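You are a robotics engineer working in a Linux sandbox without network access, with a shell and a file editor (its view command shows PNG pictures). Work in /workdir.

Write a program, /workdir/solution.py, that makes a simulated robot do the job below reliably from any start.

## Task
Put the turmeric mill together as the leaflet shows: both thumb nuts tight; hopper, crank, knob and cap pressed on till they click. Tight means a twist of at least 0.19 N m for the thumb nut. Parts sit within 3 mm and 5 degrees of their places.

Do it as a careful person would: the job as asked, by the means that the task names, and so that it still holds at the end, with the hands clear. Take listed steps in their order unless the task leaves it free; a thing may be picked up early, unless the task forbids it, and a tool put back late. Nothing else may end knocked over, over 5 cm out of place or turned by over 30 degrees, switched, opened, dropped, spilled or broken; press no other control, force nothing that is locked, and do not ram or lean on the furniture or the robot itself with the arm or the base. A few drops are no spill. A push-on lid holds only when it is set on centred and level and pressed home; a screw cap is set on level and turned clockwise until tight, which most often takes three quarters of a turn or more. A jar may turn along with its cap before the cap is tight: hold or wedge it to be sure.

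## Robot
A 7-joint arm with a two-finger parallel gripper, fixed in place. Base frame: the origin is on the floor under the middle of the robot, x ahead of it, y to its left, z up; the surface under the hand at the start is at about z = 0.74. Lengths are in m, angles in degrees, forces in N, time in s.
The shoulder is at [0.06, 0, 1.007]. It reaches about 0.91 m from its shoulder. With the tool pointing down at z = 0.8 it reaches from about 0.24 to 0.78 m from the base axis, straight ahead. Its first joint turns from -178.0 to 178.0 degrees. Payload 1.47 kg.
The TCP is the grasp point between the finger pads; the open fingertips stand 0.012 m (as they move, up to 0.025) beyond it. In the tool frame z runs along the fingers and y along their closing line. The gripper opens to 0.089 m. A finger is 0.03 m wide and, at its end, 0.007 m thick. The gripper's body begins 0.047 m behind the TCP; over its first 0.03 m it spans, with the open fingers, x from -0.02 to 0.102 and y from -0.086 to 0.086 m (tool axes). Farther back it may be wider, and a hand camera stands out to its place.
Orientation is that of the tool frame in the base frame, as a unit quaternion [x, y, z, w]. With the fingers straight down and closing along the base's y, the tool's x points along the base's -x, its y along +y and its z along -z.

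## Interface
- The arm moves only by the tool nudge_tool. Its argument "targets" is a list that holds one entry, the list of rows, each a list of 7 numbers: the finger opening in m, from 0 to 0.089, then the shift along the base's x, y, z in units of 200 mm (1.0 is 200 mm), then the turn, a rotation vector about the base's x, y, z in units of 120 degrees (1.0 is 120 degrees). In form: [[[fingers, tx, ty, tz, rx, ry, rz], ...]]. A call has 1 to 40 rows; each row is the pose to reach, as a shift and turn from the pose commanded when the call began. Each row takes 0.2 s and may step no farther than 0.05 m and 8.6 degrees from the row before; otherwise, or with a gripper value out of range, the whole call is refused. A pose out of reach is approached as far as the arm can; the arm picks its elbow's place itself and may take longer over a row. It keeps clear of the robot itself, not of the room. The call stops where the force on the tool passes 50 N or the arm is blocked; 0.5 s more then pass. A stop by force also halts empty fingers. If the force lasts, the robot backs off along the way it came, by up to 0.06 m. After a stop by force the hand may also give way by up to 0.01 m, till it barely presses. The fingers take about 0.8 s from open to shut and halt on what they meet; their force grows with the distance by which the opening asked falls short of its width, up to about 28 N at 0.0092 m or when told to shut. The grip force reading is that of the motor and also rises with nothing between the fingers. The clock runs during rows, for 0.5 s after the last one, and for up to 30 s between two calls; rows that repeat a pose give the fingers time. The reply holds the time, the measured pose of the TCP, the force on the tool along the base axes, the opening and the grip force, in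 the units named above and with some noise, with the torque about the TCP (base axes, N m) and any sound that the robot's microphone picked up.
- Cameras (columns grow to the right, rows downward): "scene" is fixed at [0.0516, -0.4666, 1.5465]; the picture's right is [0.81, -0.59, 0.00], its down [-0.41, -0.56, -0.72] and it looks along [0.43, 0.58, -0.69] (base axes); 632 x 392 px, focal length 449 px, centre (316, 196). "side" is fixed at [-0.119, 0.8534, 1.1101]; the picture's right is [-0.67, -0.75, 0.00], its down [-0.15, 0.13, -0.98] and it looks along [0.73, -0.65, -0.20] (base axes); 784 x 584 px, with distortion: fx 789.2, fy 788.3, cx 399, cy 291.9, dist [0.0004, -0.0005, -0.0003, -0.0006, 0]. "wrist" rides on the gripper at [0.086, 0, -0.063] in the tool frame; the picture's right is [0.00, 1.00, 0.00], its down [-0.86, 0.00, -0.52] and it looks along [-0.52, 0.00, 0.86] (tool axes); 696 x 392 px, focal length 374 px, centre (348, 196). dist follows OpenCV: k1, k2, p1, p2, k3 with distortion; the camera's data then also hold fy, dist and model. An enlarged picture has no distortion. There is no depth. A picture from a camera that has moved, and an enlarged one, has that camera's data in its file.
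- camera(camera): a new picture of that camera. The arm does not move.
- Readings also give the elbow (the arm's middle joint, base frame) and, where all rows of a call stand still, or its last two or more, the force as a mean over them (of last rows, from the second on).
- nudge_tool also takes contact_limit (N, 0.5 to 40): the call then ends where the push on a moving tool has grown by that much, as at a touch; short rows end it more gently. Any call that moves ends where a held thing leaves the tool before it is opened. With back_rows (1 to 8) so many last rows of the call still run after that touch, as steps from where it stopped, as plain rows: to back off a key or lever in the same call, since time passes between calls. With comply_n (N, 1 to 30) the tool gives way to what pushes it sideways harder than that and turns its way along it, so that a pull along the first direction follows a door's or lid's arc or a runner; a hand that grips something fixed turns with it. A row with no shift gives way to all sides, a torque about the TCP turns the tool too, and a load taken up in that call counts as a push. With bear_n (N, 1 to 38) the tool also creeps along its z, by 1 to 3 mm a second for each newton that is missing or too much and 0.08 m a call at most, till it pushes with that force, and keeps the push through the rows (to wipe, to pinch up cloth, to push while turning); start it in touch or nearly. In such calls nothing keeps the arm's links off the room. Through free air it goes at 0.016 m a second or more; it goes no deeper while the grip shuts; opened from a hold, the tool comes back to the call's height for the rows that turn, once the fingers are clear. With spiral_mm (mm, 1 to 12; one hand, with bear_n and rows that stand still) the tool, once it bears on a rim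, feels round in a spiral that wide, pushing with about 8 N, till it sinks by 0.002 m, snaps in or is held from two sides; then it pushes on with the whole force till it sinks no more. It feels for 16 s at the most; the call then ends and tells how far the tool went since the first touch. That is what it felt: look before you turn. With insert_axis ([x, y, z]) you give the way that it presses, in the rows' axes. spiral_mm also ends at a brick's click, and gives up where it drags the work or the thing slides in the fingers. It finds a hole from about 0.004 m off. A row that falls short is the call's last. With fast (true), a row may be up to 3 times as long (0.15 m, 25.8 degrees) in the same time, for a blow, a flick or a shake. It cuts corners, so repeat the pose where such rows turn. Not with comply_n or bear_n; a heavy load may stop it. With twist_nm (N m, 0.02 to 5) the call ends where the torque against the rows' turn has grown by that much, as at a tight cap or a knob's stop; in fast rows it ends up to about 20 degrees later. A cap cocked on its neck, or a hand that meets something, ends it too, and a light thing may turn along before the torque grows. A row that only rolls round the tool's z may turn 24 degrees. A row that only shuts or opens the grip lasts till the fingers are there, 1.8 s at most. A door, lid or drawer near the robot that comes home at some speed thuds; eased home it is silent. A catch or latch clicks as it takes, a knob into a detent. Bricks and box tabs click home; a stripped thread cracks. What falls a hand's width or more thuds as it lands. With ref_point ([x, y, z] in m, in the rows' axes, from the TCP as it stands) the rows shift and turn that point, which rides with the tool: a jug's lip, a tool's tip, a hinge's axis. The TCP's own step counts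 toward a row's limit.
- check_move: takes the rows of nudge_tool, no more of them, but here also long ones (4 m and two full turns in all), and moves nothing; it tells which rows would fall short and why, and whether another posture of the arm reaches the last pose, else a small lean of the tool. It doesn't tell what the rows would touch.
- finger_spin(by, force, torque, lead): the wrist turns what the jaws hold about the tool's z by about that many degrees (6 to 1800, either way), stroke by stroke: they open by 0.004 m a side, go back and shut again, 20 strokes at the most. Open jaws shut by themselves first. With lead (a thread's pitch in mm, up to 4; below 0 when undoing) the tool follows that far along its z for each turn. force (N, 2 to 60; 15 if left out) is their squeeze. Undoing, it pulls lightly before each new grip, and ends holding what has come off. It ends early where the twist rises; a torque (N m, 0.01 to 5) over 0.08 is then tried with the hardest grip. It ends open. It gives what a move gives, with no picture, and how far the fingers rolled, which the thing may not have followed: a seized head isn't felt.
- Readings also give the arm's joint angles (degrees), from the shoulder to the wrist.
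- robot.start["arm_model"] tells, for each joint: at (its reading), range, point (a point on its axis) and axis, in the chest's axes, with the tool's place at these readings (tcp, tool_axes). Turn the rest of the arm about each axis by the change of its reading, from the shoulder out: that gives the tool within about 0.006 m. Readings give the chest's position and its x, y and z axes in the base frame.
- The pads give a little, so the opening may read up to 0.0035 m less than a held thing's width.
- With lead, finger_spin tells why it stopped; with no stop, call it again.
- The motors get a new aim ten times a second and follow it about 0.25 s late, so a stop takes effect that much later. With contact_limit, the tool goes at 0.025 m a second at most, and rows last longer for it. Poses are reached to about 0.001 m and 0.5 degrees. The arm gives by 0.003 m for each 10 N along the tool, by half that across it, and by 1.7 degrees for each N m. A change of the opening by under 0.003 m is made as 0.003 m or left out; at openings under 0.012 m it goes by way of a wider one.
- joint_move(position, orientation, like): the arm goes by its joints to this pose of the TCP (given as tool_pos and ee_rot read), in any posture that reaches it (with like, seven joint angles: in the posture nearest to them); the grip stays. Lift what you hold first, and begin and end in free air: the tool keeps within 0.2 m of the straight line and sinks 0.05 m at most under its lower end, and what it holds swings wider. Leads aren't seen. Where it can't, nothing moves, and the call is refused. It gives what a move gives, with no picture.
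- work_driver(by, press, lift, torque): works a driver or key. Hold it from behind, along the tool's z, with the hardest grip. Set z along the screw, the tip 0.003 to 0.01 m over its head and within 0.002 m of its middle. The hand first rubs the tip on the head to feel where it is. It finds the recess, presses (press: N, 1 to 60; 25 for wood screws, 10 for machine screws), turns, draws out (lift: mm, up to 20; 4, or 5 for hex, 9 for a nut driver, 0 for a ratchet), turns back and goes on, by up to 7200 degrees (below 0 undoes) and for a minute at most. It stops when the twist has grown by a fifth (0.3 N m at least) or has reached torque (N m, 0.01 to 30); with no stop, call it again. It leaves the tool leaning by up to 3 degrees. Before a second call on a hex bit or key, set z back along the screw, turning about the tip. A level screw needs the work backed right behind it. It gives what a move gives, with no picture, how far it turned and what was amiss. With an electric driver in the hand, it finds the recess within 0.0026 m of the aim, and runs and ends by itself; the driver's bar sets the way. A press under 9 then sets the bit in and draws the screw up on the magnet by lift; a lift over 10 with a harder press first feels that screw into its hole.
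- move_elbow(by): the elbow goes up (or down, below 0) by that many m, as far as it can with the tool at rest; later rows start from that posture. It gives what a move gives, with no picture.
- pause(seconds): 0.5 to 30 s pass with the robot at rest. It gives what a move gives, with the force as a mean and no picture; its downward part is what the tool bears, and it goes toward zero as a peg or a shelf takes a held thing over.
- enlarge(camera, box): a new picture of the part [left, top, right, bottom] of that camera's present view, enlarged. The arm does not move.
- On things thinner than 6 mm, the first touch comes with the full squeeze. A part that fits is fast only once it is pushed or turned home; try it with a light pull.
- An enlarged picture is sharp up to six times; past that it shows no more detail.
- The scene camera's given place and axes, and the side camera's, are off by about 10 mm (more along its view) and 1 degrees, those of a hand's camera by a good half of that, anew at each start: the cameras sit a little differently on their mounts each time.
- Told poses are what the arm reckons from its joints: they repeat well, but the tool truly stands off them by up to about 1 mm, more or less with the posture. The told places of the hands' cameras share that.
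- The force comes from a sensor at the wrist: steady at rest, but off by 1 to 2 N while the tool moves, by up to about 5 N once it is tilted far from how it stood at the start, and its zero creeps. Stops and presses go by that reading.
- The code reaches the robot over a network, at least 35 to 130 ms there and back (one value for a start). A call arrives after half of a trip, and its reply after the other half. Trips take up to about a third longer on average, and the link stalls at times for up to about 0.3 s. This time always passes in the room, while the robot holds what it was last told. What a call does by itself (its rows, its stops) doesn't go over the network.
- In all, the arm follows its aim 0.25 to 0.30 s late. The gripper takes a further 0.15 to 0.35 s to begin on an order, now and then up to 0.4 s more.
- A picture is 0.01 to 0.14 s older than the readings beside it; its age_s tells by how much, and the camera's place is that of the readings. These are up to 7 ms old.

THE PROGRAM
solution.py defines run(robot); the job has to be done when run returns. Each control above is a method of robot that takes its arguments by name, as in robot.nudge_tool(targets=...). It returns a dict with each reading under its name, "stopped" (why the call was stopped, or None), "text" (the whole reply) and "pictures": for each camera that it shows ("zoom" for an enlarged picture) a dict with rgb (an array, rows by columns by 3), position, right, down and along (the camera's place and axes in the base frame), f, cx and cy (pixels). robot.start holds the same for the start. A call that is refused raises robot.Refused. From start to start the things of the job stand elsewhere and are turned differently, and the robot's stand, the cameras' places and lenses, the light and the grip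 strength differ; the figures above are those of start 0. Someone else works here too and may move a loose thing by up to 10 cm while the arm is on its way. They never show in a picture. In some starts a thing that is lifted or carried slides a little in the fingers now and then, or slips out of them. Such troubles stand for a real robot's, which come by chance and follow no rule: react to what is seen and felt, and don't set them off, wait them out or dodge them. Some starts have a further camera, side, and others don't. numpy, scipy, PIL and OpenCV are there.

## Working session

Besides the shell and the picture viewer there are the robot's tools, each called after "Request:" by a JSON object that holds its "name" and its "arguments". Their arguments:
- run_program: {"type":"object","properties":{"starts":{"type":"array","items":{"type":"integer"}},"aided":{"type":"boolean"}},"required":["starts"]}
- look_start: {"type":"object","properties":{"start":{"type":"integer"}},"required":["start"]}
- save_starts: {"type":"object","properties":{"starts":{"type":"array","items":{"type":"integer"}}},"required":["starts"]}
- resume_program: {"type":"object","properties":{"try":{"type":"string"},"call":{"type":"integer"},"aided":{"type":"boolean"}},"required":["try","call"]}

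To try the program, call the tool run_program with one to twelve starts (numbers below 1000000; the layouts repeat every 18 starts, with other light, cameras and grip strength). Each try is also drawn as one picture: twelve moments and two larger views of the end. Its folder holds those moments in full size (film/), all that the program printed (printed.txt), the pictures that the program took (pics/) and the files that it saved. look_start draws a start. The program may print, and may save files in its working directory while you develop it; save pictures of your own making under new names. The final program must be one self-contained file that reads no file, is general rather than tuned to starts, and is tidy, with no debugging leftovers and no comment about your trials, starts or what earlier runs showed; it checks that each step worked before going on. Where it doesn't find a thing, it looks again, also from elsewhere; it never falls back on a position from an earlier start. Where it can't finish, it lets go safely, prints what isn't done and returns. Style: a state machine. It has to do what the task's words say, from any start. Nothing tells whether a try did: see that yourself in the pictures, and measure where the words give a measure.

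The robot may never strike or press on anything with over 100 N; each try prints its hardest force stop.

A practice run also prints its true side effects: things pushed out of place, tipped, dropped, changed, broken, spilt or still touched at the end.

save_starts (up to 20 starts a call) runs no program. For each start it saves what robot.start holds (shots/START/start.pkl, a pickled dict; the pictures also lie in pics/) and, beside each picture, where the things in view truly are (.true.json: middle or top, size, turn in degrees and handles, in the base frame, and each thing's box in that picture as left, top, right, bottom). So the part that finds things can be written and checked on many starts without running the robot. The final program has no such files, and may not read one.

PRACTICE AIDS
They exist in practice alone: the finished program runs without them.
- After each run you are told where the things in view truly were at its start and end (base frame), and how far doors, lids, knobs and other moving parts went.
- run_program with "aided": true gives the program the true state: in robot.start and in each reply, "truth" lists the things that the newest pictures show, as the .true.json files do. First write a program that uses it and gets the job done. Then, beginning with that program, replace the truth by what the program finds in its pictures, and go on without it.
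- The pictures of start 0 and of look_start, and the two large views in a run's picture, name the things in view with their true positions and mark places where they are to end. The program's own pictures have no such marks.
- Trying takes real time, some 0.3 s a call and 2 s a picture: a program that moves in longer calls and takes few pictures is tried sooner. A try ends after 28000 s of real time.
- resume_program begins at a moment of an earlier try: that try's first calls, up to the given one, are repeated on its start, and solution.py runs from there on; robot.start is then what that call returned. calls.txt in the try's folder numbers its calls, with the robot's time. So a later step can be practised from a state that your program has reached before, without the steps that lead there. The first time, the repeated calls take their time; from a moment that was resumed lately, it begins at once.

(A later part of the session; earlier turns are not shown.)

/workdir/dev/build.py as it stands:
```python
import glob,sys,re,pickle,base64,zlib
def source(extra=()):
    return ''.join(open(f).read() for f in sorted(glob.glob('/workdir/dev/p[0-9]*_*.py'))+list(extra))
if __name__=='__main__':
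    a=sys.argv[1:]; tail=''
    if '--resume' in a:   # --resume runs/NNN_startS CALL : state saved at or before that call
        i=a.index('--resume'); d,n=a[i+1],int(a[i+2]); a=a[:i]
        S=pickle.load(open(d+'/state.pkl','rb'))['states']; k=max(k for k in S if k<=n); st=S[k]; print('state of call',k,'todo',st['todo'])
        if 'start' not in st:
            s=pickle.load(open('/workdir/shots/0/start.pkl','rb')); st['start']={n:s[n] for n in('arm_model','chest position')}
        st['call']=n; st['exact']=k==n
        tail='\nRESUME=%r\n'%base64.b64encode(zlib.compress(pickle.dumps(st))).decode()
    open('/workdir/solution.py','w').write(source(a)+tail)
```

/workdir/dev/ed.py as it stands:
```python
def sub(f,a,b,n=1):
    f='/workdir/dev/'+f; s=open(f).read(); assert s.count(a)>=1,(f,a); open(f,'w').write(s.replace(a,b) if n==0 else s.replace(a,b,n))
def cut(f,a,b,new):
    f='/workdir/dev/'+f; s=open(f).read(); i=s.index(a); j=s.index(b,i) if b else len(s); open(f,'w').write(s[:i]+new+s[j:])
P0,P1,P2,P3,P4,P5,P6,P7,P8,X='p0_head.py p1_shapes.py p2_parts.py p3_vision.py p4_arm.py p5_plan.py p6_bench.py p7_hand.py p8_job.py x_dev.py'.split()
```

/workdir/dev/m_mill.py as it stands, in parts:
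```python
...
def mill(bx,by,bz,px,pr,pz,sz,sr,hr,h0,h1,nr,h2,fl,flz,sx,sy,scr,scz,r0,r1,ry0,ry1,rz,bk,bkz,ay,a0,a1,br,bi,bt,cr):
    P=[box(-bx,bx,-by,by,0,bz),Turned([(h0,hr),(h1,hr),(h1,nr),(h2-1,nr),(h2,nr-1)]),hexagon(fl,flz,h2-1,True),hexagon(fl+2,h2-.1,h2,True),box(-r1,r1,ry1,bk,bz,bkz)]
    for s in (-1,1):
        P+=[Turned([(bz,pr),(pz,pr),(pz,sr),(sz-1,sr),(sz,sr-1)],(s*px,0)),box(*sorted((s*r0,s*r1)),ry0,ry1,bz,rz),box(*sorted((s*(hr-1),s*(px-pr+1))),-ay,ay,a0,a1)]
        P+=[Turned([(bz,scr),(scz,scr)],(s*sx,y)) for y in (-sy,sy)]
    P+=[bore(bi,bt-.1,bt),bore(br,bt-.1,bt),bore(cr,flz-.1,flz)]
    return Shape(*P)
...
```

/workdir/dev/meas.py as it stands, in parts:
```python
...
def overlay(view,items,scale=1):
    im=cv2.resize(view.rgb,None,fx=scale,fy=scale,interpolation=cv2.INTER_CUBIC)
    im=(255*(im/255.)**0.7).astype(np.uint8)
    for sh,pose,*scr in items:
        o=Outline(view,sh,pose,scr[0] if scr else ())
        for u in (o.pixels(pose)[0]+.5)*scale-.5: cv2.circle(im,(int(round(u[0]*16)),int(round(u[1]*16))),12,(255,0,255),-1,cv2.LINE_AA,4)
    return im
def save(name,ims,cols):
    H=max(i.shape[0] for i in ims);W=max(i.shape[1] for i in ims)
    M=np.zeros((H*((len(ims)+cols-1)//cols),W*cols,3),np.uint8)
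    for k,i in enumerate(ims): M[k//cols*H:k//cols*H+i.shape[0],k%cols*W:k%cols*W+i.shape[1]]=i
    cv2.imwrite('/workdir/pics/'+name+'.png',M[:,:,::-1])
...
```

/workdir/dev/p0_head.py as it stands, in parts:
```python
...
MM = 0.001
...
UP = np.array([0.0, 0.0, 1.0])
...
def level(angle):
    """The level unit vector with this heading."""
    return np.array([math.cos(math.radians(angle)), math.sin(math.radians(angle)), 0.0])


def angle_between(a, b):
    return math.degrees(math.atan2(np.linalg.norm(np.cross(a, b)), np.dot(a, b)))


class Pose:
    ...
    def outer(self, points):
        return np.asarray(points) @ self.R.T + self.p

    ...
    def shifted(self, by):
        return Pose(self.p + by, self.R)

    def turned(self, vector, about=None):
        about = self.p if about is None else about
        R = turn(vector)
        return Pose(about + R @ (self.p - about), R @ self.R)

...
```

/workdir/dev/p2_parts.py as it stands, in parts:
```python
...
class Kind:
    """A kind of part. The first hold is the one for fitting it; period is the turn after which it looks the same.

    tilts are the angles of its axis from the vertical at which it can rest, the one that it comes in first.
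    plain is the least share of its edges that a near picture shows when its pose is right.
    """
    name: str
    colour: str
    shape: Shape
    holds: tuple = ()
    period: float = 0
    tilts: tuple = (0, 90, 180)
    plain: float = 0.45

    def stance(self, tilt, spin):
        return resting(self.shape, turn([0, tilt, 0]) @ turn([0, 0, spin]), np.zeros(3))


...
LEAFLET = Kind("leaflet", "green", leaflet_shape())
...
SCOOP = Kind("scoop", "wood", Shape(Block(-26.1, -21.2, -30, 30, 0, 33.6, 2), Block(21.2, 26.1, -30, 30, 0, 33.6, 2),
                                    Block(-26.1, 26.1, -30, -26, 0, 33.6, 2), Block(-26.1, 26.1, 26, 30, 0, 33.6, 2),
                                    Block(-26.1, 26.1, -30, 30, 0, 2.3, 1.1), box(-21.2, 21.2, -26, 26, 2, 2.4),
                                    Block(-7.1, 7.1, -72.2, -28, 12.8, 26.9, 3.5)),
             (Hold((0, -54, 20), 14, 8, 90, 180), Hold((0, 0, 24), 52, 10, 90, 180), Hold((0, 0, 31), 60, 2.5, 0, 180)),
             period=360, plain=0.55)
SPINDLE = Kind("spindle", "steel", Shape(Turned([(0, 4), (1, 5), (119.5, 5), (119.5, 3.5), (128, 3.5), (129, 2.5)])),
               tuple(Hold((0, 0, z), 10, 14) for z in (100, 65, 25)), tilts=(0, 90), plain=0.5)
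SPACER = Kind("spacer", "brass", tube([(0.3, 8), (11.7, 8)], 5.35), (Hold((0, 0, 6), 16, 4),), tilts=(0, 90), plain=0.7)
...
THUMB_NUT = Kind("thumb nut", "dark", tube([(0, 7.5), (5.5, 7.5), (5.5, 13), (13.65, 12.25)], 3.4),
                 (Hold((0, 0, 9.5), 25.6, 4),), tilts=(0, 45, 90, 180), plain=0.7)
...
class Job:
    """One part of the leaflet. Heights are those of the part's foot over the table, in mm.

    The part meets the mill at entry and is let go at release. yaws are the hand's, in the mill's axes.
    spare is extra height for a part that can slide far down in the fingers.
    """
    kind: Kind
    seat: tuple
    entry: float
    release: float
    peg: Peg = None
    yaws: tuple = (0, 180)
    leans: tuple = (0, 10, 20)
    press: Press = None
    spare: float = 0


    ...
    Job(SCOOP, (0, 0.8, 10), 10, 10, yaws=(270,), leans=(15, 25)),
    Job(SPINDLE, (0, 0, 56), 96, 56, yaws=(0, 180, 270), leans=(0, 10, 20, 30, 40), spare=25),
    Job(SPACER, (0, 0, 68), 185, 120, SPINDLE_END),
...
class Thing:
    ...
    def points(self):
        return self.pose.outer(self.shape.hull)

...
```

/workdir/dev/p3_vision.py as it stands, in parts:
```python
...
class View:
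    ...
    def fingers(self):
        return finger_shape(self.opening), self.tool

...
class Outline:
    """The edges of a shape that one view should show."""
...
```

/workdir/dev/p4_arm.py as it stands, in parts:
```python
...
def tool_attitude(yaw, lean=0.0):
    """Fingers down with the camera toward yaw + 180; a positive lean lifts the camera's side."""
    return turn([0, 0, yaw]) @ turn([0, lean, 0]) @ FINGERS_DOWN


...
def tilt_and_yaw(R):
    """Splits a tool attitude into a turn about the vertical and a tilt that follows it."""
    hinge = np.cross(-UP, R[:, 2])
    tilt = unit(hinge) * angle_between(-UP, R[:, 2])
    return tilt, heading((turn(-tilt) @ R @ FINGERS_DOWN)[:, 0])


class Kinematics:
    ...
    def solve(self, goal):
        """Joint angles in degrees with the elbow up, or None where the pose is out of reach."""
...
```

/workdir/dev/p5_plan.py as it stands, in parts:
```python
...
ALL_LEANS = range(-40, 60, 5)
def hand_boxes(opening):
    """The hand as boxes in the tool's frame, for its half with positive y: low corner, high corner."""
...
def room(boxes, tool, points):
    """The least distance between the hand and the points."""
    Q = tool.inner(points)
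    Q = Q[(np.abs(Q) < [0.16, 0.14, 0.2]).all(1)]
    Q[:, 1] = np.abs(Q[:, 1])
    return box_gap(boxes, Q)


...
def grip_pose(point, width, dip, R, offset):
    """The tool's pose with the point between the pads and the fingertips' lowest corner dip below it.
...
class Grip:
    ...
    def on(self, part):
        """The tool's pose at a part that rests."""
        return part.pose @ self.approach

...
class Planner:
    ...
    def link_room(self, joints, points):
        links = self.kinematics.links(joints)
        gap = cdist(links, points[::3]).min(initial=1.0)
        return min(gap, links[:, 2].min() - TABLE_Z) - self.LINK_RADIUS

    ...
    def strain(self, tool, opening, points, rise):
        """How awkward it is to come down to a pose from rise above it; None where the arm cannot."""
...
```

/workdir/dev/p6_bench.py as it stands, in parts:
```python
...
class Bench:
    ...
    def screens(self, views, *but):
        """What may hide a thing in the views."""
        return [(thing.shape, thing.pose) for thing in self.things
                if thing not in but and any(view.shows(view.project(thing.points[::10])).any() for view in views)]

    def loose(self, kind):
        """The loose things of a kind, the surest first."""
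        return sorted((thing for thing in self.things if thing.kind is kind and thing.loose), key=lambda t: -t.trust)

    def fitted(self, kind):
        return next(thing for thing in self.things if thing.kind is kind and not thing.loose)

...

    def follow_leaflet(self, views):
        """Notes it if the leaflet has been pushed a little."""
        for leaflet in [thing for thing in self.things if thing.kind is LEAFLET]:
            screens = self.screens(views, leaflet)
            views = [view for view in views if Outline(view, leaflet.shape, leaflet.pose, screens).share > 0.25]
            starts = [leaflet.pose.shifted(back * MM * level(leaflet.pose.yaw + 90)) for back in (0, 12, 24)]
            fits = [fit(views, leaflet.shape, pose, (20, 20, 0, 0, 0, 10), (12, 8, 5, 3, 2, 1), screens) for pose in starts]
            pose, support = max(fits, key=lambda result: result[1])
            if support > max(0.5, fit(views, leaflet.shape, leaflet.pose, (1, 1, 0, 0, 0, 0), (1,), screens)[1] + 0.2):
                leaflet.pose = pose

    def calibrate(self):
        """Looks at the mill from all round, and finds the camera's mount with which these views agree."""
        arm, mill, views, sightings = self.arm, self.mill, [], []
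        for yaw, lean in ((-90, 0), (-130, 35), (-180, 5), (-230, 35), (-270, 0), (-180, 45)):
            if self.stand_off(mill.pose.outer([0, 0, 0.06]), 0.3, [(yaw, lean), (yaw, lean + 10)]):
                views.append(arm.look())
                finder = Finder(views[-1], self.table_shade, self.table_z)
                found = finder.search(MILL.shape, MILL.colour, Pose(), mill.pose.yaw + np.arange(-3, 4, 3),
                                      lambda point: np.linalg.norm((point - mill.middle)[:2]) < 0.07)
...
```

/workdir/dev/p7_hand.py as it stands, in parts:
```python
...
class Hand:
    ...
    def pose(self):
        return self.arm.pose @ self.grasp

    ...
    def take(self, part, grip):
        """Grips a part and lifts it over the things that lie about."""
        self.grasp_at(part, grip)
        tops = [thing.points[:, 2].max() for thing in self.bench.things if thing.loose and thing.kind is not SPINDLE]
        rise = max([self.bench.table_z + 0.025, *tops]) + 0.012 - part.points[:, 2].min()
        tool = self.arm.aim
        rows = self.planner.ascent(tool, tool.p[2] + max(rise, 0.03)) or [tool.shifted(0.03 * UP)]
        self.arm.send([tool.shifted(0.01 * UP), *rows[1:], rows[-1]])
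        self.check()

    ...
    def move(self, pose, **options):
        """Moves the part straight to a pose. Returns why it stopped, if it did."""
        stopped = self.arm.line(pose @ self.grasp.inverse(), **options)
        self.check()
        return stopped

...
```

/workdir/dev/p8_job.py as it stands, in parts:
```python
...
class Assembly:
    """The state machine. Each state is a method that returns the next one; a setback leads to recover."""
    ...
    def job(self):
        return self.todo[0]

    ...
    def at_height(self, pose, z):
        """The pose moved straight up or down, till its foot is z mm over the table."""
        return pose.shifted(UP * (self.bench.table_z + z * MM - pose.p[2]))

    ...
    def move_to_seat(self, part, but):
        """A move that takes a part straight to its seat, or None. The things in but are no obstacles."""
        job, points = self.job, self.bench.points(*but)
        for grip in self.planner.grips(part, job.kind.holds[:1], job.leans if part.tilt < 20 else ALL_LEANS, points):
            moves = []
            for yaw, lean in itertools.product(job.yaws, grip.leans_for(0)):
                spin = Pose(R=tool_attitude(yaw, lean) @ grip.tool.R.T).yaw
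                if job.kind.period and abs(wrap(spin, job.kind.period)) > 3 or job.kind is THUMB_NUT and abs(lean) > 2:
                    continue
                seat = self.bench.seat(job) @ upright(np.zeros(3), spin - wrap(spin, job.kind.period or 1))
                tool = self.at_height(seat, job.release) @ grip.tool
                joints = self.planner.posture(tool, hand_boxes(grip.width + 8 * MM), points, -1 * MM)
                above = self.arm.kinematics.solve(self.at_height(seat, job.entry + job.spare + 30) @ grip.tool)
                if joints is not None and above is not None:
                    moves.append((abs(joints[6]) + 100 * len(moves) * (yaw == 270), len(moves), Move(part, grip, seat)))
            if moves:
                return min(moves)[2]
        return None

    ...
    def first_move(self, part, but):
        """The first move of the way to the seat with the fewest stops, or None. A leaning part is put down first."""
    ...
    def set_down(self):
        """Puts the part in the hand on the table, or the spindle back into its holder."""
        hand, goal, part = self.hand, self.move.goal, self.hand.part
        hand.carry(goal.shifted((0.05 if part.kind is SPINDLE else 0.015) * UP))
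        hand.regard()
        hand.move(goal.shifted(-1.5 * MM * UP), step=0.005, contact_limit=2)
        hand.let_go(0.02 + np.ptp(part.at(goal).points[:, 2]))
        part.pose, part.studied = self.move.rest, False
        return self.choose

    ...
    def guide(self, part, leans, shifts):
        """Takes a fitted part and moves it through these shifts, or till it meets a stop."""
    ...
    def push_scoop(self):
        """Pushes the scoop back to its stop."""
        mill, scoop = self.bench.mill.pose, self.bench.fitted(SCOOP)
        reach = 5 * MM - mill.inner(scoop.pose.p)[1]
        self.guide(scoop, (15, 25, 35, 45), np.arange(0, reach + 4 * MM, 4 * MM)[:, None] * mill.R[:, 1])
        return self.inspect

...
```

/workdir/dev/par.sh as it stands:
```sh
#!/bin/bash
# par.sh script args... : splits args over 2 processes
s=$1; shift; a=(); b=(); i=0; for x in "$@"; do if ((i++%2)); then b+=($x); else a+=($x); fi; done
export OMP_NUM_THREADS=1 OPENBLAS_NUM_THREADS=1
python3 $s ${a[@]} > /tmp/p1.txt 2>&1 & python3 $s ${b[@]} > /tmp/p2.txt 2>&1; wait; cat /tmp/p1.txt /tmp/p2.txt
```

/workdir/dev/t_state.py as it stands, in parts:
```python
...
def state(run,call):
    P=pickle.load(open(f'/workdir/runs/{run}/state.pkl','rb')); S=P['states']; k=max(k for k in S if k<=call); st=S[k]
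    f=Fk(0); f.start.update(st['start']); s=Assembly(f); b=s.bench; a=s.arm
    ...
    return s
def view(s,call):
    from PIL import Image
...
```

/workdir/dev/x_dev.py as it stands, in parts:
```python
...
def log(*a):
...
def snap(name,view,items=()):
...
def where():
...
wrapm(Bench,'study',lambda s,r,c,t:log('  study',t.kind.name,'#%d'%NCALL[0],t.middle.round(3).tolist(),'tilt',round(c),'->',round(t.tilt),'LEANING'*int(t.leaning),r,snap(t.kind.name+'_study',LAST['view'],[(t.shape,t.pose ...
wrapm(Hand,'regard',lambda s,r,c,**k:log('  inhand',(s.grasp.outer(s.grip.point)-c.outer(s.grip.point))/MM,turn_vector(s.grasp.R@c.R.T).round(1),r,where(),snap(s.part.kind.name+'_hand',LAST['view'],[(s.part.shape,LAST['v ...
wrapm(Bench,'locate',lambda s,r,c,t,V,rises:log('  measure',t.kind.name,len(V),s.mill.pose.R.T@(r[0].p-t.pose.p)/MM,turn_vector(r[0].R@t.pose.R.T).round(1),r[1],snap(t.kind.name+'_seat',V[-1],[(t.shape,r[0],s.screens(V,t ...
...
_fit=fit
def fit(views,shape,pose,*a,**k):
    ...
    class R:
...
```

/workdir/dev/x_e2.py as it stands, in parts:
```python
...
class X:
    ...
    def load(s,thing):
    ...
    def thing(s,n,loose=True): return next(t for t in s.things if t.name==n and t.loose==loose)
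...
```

```bash
cd /workdir && cat > dev/t_a.py <<'E'
exec(open('/workdir/dev/t_state.py').read())
s=state('034_start23',410); b=s.bench; l=b.fitted(LEAFLET); n=b.loose(THUMB_NUT)[0]; n.studied=True
ims=[]
for c in (395,415):
    v=view(s,c); sc=b.screens([v],l); print(c,Outline(v,l.shape,l.pose,sc).share,fit([v],l.shape,l.pose,(1,1,0,0,0,0),(1,),sc)[1])
    F=[fit([v],l.shape,l.pose.shifted(k*MM*level(l.pose.yaw+90)),(20,20,0,0,0,10),(12,8,5,3,2,1),sc) for k in (0,12,24)]
    print([(((p.p-l.pose.p)/MM).round(1),round(p.yaw-l.pose.yaw,1),round(q,2)) for p,q in F]); ims.append(overlay(v,[(l.shape,max(F,key=lambda r:r[1])[0])]))
save('t',ims,2)
for run in ('034_start19','034_start33','034_start24','034_start18'):
    s=state(run,9999); b=s.bench; sc=b.fitted(SCOOP); P=b.points(sc); out=[]
    for y in (-54,-64):
      for yaw in (90,270):
        r=''
        for lean in range(-45,56,10):
            tool=grip_pose(sc.pose.outer([0,y*MM,.02]),.014,.008,tool_attitude(b.mill.pose.yaw+yaw,lean),0); j=s.arm.kinematics.solve(tool); a=s.arm.kinematics.solve(tool.shifted(.04*UP))
            r+='-' if j is None else 'a' if a is None else 'r' if room(hand_boxes(.022),tool,P)<.002 else 'l' if s.planner.link_room(j,P)<.01 else 'O' if s.planner.strain(tool,.022,P,.05) else 's'
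        out.append(r)
    print(run,out)
E
python3 dev/t_a.py
```

```text
395 0.3503521126760563 0.46589930906859767
[(array([ 1.4, -0.3,  0. ]), 0.3, 0.66), (array([ 7.1, -0.6,  0. ]), -1.4, 0.45), (array([ 4., -8.,  0.]), 7.5, 0.35)]
415 0.5507936507936508 0.38918983316627287
[(array([ 0.7, -1.1,  0. ]), 1.3, 0.56), (array([7.7, 0.2, 0. ]), 0.1, 0.5), (array([24. , -2.2,  0. ]), 0.4, 0.34)]
034_start19 ['-sOOrrrrrr-', 'rrrrrrrrrsO', '-sOOrrrrrr-', 'rrrrrrrrrsO']
034_start33 ['OOOOrrrr---', '--rrrrrrrOO', 'OOOOrrrra--', '-arrrrrrrOO']
034_start24 ['--O--------', '-rrrrrrrrOO', '--O--------', '-rrrrrrrrOO']
034_start18 ['-sOOrrrrrr-', 'rrrrrrrrrsO', '-sOOrrrrrr-', 'rrrrrrrrrsO']
```

View /workdir/pics/t.png

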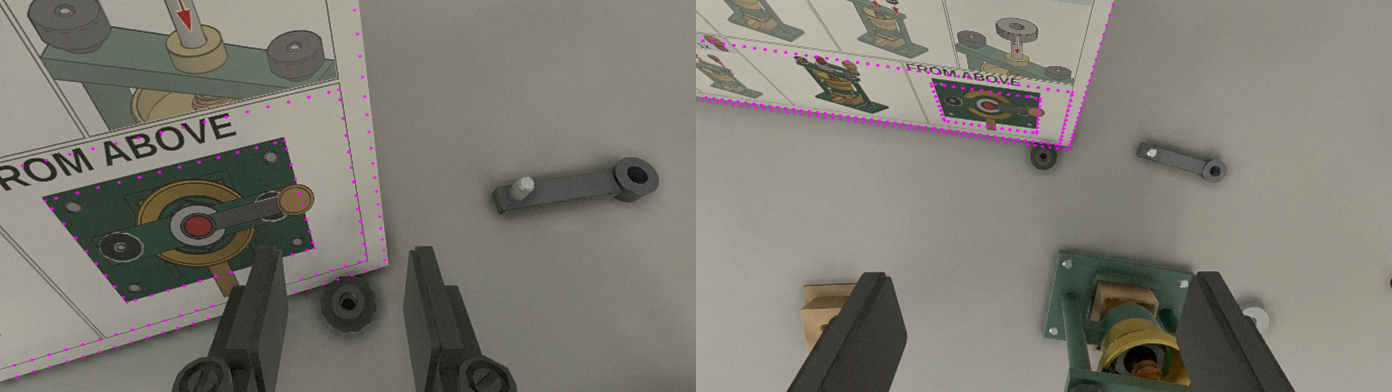

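```bash
cd /workdir && cat > /tmp/e.py <<'E'
exec(open('/workdir/dev/ed.py').read())
sub(P8,"self.guide(scoop, (15, 25, 35, 45), ","self.guide(scoop, ALL_LEANS, ")
sub(P6,"""            starts = [leaflet.pose.shifted(back * MM * level(leaflet.pose.yaw + 90)) for back in (0, 12, 24)]
""","""            starts = [leaflet.pose.shifted(back * MM * level(leaflet.pose.yaw + 90)).turned(angle * UP)
                      for back in (0, 7, 14, 21) for angle in (-3, -1.5, 0, 1.5, 3)]
""")
sub(P6,"(20, 20, 0, 0, 0, 10), (12, 8, 5, 3, 2, 1), screens) for pose in starts]","(10, 10, 0, 0, 0, 3), (5, 4, 3, 2, 1), screens) for pose in starts]")
sub(P6,"""            views = [view for view in views if Outline(view, leaflet.shape, leaflet.pose, screens).share > 0.25]
""","""            views = [view for view in views if Outline(view, leaflet.shape, leaflet.pose, screens).share > 0.3][:2]
""")
sub(P6,"[1] + 0.2):","[1] + 0.15):")
E
python3 /tmp/e.py && cat > dev/t_a.py <<'E'
exec(open('/workdir/dev/t_state.py').read())
s=state('034_start23',410); b=s.bench; l=b.fitted(LEAFLET); n=b.loose(THUMB_NUT)[0]; n.studied=True
for c in (375,395,415,428):
    p=l.pose; t=time.time(); v=view(s,c); b.follow_leaflet([v]); print(c,((l.pose.p-p.p)/MM).round(1),round(l.pose.yaw-p.yaw,1),round(time.time()-t,2),fit([v],l.shape,l.pose,(1,1,0,0,0,0),(1,),b.screens([v],l))[1],cdist([n.middle],l.points).min())
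t=time.time(); m=s.first_move(n,[n]); print(m and (m.grip.lean,tilt_and_yaw(m.grip.on(n).R)[1],m.goal.p,angle_between(m.rest.axis,UP)),time.time()-t)
for run in ('034_start19','034_start33','034_start30','034_start25'):
    s=state(run,9999); b=s.bench; l=b.fitted(LEAFLET); p=l.pose
    for v in s.P['views'][12:]:
        if v[3]<400: b.follow_leaflet([view(s,v[0])])
        if l.pose is not p: print(run,'moved',v[0],((l.pose.p-p.p)/MM).round(1),round(l.pose.yaw-p.yaw,1)); l.pose=p
E
python3 dev/t_a.py
```

```text
375 [0. 0. 0.] 0.0 0.51 0.20404601055297403 0.006251920580141071
395 [ 1.8 -0.3  0. ] 0.2 0.38 0.6613402837929666 0.007946595768296125
415 [ 3.5 -0.8  0. ] 0.9 0.4 0.7011612476211895 0.013544756614860383
428 [0. 0. 0.] 0.0 0.35 0.699777773660933 0.013544756614860383
(55, 165.0, array([0.62703397, 0.17880753, 0.75386448]), 90.00000000000003) 2.5656275749206543
034_start19 moved 157 [ 2.2 -1.2  0. ] -0.2
034_start19 moved 236 [ 2.3 -1.2  0. ] -0.0
034_start19 moved 237 [ 2.3 -1.2  0. ] -0.0
034_start30 moved 53 [ 2.1 -3.4  0. ] -0.3
034_start30 moved 316 [ 2.9 -1.4  0. ] -0.3
034_start30 moved 402 [2.4 0.6 0. ] -0.2
034_start30 moved 403 [2.4 0.6 0. ] -0.2
034_start25 moved 457 [0.4 5.1 0. ] 0.2
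034_start25 moved 458 [0.4 5.1 0. ] 0.2
034_start25 moved 513 [-2.  3.  0.] 0.1
```

```bash
cd /workdir && cat > /tmp/e.py <<'E'
exec(open('/workdir/dev/ed.py').read())
cut(P6,"    def follow_leaflet(","    def calibrate(",'''    def follow_leaflet(self, views):
        """Notes it if the leaflet has been pushed a little."""
        for leaflet in [thing for thing in self.things if thing.kind is LEAFLET]:
            shape, was, screens = leaflet.shape, leaflet.pose, self.screens(views, leaflet)
            views = [view for view in views if Outline(view, shape, was, screens).share > 0.3][:2]
            enough = max(fit(views, shape, was, (1, 1, 0, 0, 0, 0), (1,), screens)[1] + 0.15, 0.5)
            if views and enough < 0.7:
                starts = [was.shifted(back * MM * level(was.yaw + 90)).turned(angle * UP)
                          for back in (0, 7, 14, 21) for angle in (-3, -1.5, 0, 1.5, 3)]
                fits = [fit(views, shape, pose, (10, 10, 0, 0, 0, 3), (5, 4, 3, 2, 1), screens) for pose in starts]
                leaflet.pose = max([(was, enough), *fits], key=lambda result: result[1])[0]

''')
E
python3 /tmp/e.py && cat > dev/x_stop.py <<'E'

_tick=Assembly.tick_off
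def tick_off(s):
    _tick(s); return None
Assembly.tick_off=tick_off
E
python3 dev/build.py dev/x_dev.py dev/x_stop.py --resume runs/034_start23 356
```

```text
state of call 356 todo 5
```

Request:
{"name": "resume_program", "arguments": {"try": "034_start23", "call": 356}}

```text
start 23: the program ran to its end; ended at 834 s after 73 calls; force stops 0; side effects: mill nut1 is still touched; picture: runs/035_start23/film.png
truly, at the start (base frame, m): catch scoop middle [0.556, 0.185, 0.757], turned 114.0 degrees; six-sided ring burr middle [0.435, 0.008, 0.757], turned 66.0 degrees; mill spindle middle [0.554, 0.32, 0.808], turned -78.0 degrees; brass spacer middle [0.694, 0.202, 0.746], turned -8.0 degrees; cone burr middle [0.705, 0.285, 0.753], turned 64.0 degrees; feed auger middle [0.702, 0.072, 0.75], turned 151.0 degrees; bearing bridge middle [0.498, -0.248, 0.745], turned 65.0 degrees; flanged bush middle [0.506, 0.061, 0.749], turned 40.0 degrees; fineness ring middle [0.625, -0.113, 0.745], turned -65.0 degrees; brass hopper middle [0.767, -0.393, 0.762], turned -8.0 degrees; thumb nut middle [0.697, 0.15, 0.747], turned 142.0 degrees; thumb nut middle [0.709, -0.006, 0.747], turned -170.0 degrees; mill crank middle [0.773, -0.003, 0.752], turned 84.0 degrees; crank knob middle [0.642, -0.347, 0.753], turned -106.0 degrees; red spindle cap middle [0.691, -0.257, 0.747], turned 122.0 degrees
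truly, at the end (base frame, m): catch scoop middle [0.595, 0.025, 0.767], turned -89.0 degrees; six-sided ring burr middle [0.618, 0.024, 0.819], turned 150.0 degrees; mill spindle middle [0.441, 0.125, 0.745], turned 160.0 degrees; brass spacer middle [0.618, 0.026, 0.814], turned 17.0 degrees; cone burr middle [0.618, 0.023, 0.833], turned 104.0 degrees; feed auger middle [0.618, 0.025, 0.857], turned -114.0 degrees; bearing bridge middle [0.617, 0.025, 0.879], turned 90.0 degrees; flanged bush middle [0.617, 0.025, 0.884], turned 102.0 degrees; fineness ring middle [0.625, -0.113, 0.745], turned -65.0 degrees; brass hopper middle [0.618, 0.025, 0.842], turned 128.0 degrees; thumb nut middle [0.618, 0.075, 0.891], turned -103.0 degrees; thumb nut middle [0.618, -0.025, 0.919], turned -57.0 degrees; mill crank middle [0.773, -0.003, 0.752], turned 84.0 degrees; crank knob middle [0.642, -0.347, 0.753], turned -106.0 degrees; red spindle cap middle [0.691, -0.257, 0.747], turned 122.0 degrees; spindle holder middle [0.556, 0.303, 0.755], turned -77.0 degrees
   if not self.hand.regard(suspicious) and self.setbacks < self.MOST_SETBACKS / 2:
           ~~~~~~~~~~~~~~~~^^^^^^^^^^^^
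  File "solution.py", line 2414, in g
    c=before(self,*a,**k) if before else None
      ~~~~~~^^^^^^^^^^^^^
TypeError: <lambda>() takes 1 positional argument but 2 were given
```

```bash
cd /workdir && grep -v "route" runs/035_start23/log.txt | cut -c1-150 | head -30; cat > /tmp/e.py <<'E'
exec(open('/workdir/dev/ed.py').read())
sub(X,"lambda s,r,c,**k:log('  inhand'","lambda s,r,c,*a,**k:log('  inhand'")
sub(X,"lambda s,**k:s.grasp)","lambda s,*a,**k:s.grasp)")
sub(X,".round(1),r,where(),snap(s.part.kind.name+'_hand'",".round(1),_fit([LAST['view']],s.part.shape,LAST['view'].tool@s.grasp,(.01,)*6,(.5,),s.bench.screens([LAST['view']]))[1],'' if r else 'ASKEW',where(),snap(s.part.kind.name+'_hand'")
sub(P2,"""    spare is extra height for a part that can slide far down in the fingers.
""","")
sub(P2,"    spare: float = 0\n","")
sub(P2,", spare=25),","),")
sub(P2,"""when its pose is right.
""","""when its pose is right.
    A long part is carried higher by sag (mm), as it can slide that far down in the fingers.
""")
sub(P2,"    plain: float = 0.45\n","    plain: float = 0.45\n    sag: float = 0\n")
sub(P2,"tilts=(0, 90), plain=0.5)","tilts=(0, 90), plain=0.5, sag=30)")
sub(P8,"job.spare","job.kind.sag",0)
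sub(P8,"(0.05 if part.kind is SPINDLE else 0.015) * UP","(15 + 1.5 * part.kind.sag) * MM * UP")
sub(P7,"*tops]) + 0.012 - part","*tops]) + (12 + part.kind.sag) * MM - part")
E
python3 /tmp/e.py && python3 dev/build.py dev/x_dev.py && awk 'length>125{print FILENAME": "FNR": "length}' dev/p*.py; (timeout 500 dev/par.sh dev/t_plan.py 0 1 2 3 4 5 6 7 8 9 10 11 12 13 14 15 16 17 2>&1 | cut -c1-170 | tail -24)
```

```text
== pick thumb nut #357 t 696.9 [0.739, 0.129, 0.741] tilt 0 lean 0 cost 3.05 seat
  stock + thumb nut(0.73,0.13)0.43 - thumb nut(0.74,0.13)0.18 s001
  found [0.23 0.26 0.03] [0. 0. 0.] 0.61 s002
  study thumb nut #371 [0.738, 0.132, 0.748] tilt 0 -> 180  0.41 s003
== pick thumb nut #371 t 720.2 [0.738, 0.132, 0.755] tilt 180 lean -35 cost 7.3 [0.62 0.19 0.75]
  found [ 0.26 -0.17 -0.11] [0. 0. 0.] 0.77 s004
   #379 nudge_ 5 t 739.2 [-103.2  126.7   10.6] F [ 0.4 -0.1 -0.2] w 41.0  
  set_down thumb nut #381 t 742.2
  inhand [ 0.48 -0.3  -0.33] [-0.  -0.1  0. ] True [-160.7   -3.4   28.7] s005
   #385 nudge_ 2 t 754.7 [-160.9   -3.3   21.8] F [ 0.2 -0.1  0.7] w 25.6 stopped in row 4: the force on the tool changed by as much a 
  study thumb nut #396 [0.618, 0.182, 0.754] tilt 90 -> 90  0.53 s006
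== pick thumb nut #396 t 771.5 [0.612, 0.184, 0.754] tilt 90 lean -35 cost 4.2 [0.62 0.18 0.74]
  stock + spindle h(0.56,0.30)0.71 - spindle h(0.55,0.32)0.32 s007
  found [-0.58 -0.04 -0.46] [0.  0.  1.5] 0.74 s008
   #403 nudge_ 5 t 785.6 [-157.3   -4.1   18.1] F [0.4 0.  0.1] w 42.1  
  set_down thumb nut #405 t 788.7
  inhand [ 0.35 -0.11  0.51] [ 0.  -0.5  0. ] True [-157.     2.9   14. ] s009
   #408 nudge_ 2 t 794.8 [-156.6    3.    10.8] F [ 0.1 -0.2  0.7] w 24.1 stopped in row 3: the force on the tool changed by as much a 
  study thumb nut #419 [0.622, 0.183, 0.748] tilt 0 -> 0  0.4 s010
== pick thumb nut #419 t 812.5 [0.622, 0.183, 0.741] tilt 0 lean 0 cost 0.42 seat
  found [-0.08 -0.04  0.02] [0. 0. 0.] 0.84 s011
   #426 nudge_ 5 t 824.3 [-157.3    3.5    6.8] F [ 0.3 -0.1  0. ] w 41.0  
  lower_in thumb nut #428 t 827.4
Traceback (most recent call last):
  File "solution.py", line 2483, in run
    try: s.run()
         ~~~~~^^
  File "solution.py", line 1884, in run
    state = state()
  File "solution.py", line 2415, in g
dev/p8_job.py: 272: 126
0 crank>T0(L0 c0.9 z0) hoppe(L10 c1.4 z70) thumb>T0(L20 c4.2 z120)SWING knob>T90(L-15 c2.9 z0 4s) knob>T0(L-35 c6.1 z0) knob(L0 c0.4 z70)
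2 ring (L10 c2.6 z120) auger>T0(L0 c1.8 z0) bush>T0(L0 c0.5 z0) cap>T0(L0 c1.4 z0) scoop>T0(L0 c1.1 z0) crank>T0(L0 c3.4 z0) cap(L0 c0.5 z70) knob>T0(L-35 c4.5 z0)
4 scoop>T0(L0 c0.7 z30)NOLIFT bridg>T0(L40 c4.8 z0) knob>T90(L-10 c3.4 z0 5s) knob>T0(L-35 c4.1 z0) knob(L0 c0.4 z70)
6 bridg>T0(L0 c0.9 z0) auger(L0 c1.1 z70) hoppe>T0(L30 c3.4 z0) bush(L0 c0.4 z120) thumb>T0(L10 c1.4 z0) thumb>T0(L40 c4.5 z0) knob>T0(L-35 c5.9 z0)
8 crank>T0(L0 c0.9 z0) hoppe(L0 c0.4 z30) thumb(L0 c0.5 z70) thumb(L0 c1.2 z70) finen(L0 c0.5 z70) knob>T0(L-35 c4.8 z0)
10 thumb>T0(L20 c2.5 z0) thumb>T0(L10 c1.5 z0) knob>T0(L-35 c7.3 z120 r3s)SWING
12 ring (L10 c1.6 z120) bridg>T0(L0 c0.9 z0) hoppe(L0 c0.6 z70) bush(L0 c0.4 z30) knob>T0(L-35 c4.5 z0)
14 ring (L0 c0.6 z70) knob>T0(L-35 c4.3 z0)
16 ring (L0 c0.9 z70) auger>T0(L0 c0.6 z0) thumb>T0(L20 c2.4 z0) crank>T0(L30 c3.9 z0) knob>T90(L-5 c1.6 z0 4s) knob>T0(L55 c7.0 z0)
1 bush>T0(L0 c0.9 z0) scoop(L15 c3.3 z0) hoppe(L0 c0.4 z30) thumb>T0(L10 c1.4 z0) knob>T0(L-35 c4.6 z0)
3 ring (L0 c1.0 z120) crank>T0(L40 c7.7 z0) knob>T90(L0 c1.0 z0 4s) knob>T0(L-35 c4.1 z0)
5 ring (L0 c1.0 z70) bush>T0(L0 c0.6 z0) scoop>T0(L0 c0.4 z0) hoppe>T0(L30 c3.5 z0) thumb(L0 c3.9 z0) finen(L0 c1.1 z70) knob>T0(L-35 c4.4 z0)
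7 ring (L0 c0.8 z120) cap>T0(L30 c3.4 z0) knob>T0(L-35 c5.0 z0)
9 crank>T0(L0 c1.1 z0) hoppe(L10 c1.4 z30) bush(L0 c0.4 z70) thumb>T0(L10 c3.9 z30) knob>T0(L-35 c4.9 z0)
11 crank>T0(L0 c1.3 z0) thumb>T0(L10 c1.4 z0) thumb(L0 c0.4 z70) knob>T90(L0 c0.7 z0) knob>T0(L-35 c4.3 z0) knob(L0 c0.4 z70)
13 auger>T0(L0 c1.0 z0) bush(L10 c1.6 z120 r3s) thumb>T0(L10 c2.0 z120)SWING crank(L0 c1.0 z70) knob>T0(L-35 c4.7 z0)
15 thumb>T0(L0 c0.9 z0) hoppe(L10 c1.5 z30) knob>T0(L-35 c4.4 z0)
17 ring (L0 c0.6 z120) auger>T0(L0 c0.6 z0) scoop>T0(L0 c3.4 z70) thumb(L0 c4.0 z0) cap(L20 c4.1 z0) knob>T0(L-35 c4.0 z0)
```

```bash
cd /workdir && sed -n 268,275p dev/p8_job.py; cat > /tmp/e.py <<'E'
exec(open('/workdir/dev/ed.py').read())
sub(P8,"""            pose = self.at_height(self.move.goal, job.entry + job.kind.sag + rise + higher).shifted(aside * MM * mill.R[:, 1])
""","""            pose = self.at_height(self.move.goal, job.entry + job.kind.sag + rise + higher)
            pose = pose.shifted(aside * MM * mill.R[:, 1])
""")
E
python3 /tmp/e.py; python3 -c "
import pickle
for r in ('034_start19','034_start18'):
    S=pickle.load(open(f'runs/{r}/state.pkl','rb'))['states']; print([(k,v['todo']) for k,v in S.items() if v['todo'] in (0,13)])"; grep -n "inspect" runs/034_start19/log.txt; cat dev/build.py | head -30
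```

```text
        """Where the part waits over its seat: the nearest place from which it leaves its peg in view."""
        hand, job, mill = self.hand, self.job, self.bench.mill.pose
        top = self.at_height(self.move.goal, job.entry + 5).p
        for rise, aside in ((14, 0), (22, 0), (28, 0), (28, 24)):
            pose = self.at_height(self.move.goal, job.entry + job.kind.sag + rise + higher).shifted(aside * MM * mill.R[:, 1])
            eye = (hand.grasp.inverse() @ self.arm.hand_camera).p
            if not job.peg or not hand.part.shape.hides(pose.inner([top]), eye)[0]:
                break
[(101, 13), (472, 0)]
[(95, 13), (499, 0)]
205:  inspect knob #472 t 996.0
import glob,sys,re,pickle,base64,zlib
def source(extra=()):
    return ''.join(open(f).read() for f in sorted(glob.glob('/workdir/dev/p[0-9]*_*.py'))+list(extra))
if __name__=='__main__':
    a=sys.argv[1:]; tail=''
    if '--resume' in a:   # --resume runs/NNN_startS CALL : state saved at or before that call
        i=a.index('--resume'); d,n=a[i+1],int(a[i+2]); a=a[:i]
        S=pickle.load(open(d+'/state.pkl','rb'))['states']; k=max(k for k in S if k<=n); st=S[k]; print('state of call',k,'todo',st['todo'])
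        if 'start' not in st:
            s=pickle.load(open('/workdir/shots/0/start.pkl','rb')); st['start']={n:s[n] for n in('arm_model','chest position')}
        st['call']=n; st['exact']=k==n
        tail='\nRESUME=%r\n'%base64.b64encode(zlib.compress(pickle.dumps(st))).decode()
    open('/workdir/solution.py','w').write(source(a)+tail)
```

```bash
cd /workdir && python3 dev/build.py dev/x_dev.py --resume runs/034_start19 472
```

```text
state of call 472 todo 0
```

Request:
{"name": "resume_program", "arguments": {"try": "034_start19", "call": 472}}

```text
start 19: the program ran to its end; ended at 1046 s after 31 calls; force stops 0; side effects: none; picture: runs/036_start19/film.png
truly, at the start (base frame, m): catch scoop middle [0.43, 0.236, 0.757], turned -81.0 degrees; six-sided ring burr middle [0.526, 0.56, 0.757], turned 14.0 degrees; mill spindle middle [0.681, 0.337, 0.808], turned -74.0 degrees; brass spacer middle [0.537, 0.423, 0.746], turned -18.0 degrees; cone burr middle [0.684, 0.451, 0.753], turned 15.0 degrees; feed auger middle [0.48, 0.407, 0.75], turned -21.0 degrees; bearing bridge middle [0.719, 0.175, 0.745], turned -110.0 degrees; flanged bush middle [0.52, 0.139, 0.749], turned 36.0 degrees; fineness ring middle [0.387, 0.101, 0.745], turned 87.0 degrees; brass hopper middle [0.56, -0.188, 0.762], turned -81.0 degrees; thumb nut middle [0.735, -0.077, 0.747], turned 2.0 degrees; thumb nut middle [0.763, -0.263, 0.747], turned -156.0 degrees; mill crank middle [0.526, -0.089, 0.752], turned 159.0 degrees; crank knob middle [0.438, -0.166, 0.753], turned 24.0 degrees; red spindle cap middle [0.735, -0.032, 0.747], turned -173.0 degrees
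truly, at the end (base frame, m): catch scoop middle [0.598, 0.125, 0.767], turned -90.0 degrees; six-sided ring burr middle [0.618, 0.125, 0.819], turned 30.0 degrees; mill spindle middle [0.618, 0.125, 0.861], turned -15.0 degrees; brass spacer middle [0.618, 0.125, 0.814], turned 45.0 degrees; cone burr middle [0.618, 0.125, 0.833], turned 59.0 degrees; feed auger middle [0.618, 0.125, 0.857], turned 20.0 degrees; bearing bridge middle [0.618, 0.125, 0.879], turned -90.0 degrees; flanged bush middle [0.618, 0.125, 0.884], turned 113.0 degrees; fineness ring middle [0.618, 0.125, 0.898], turned 157.0 degrees; brass hopper middle [0.618, 0.125, 0.842], turned 23.0 degrees; thumb nut middle [0.618, 0.175, 0.891], turned 177.0 degrees; thumb nut middle [0.618, 0.075, 0.891], turned -82.0 degrees; mill crank middle [0.618, 0.093, 0.916], turned -90.0 degrees; crank knob middle [0.618, 0.058, 0.932], turned 180.0 degrees; red spindle cap middle [0.618, 0.124, 0.924], turned -84.0 degrees
The mill is put together.
```

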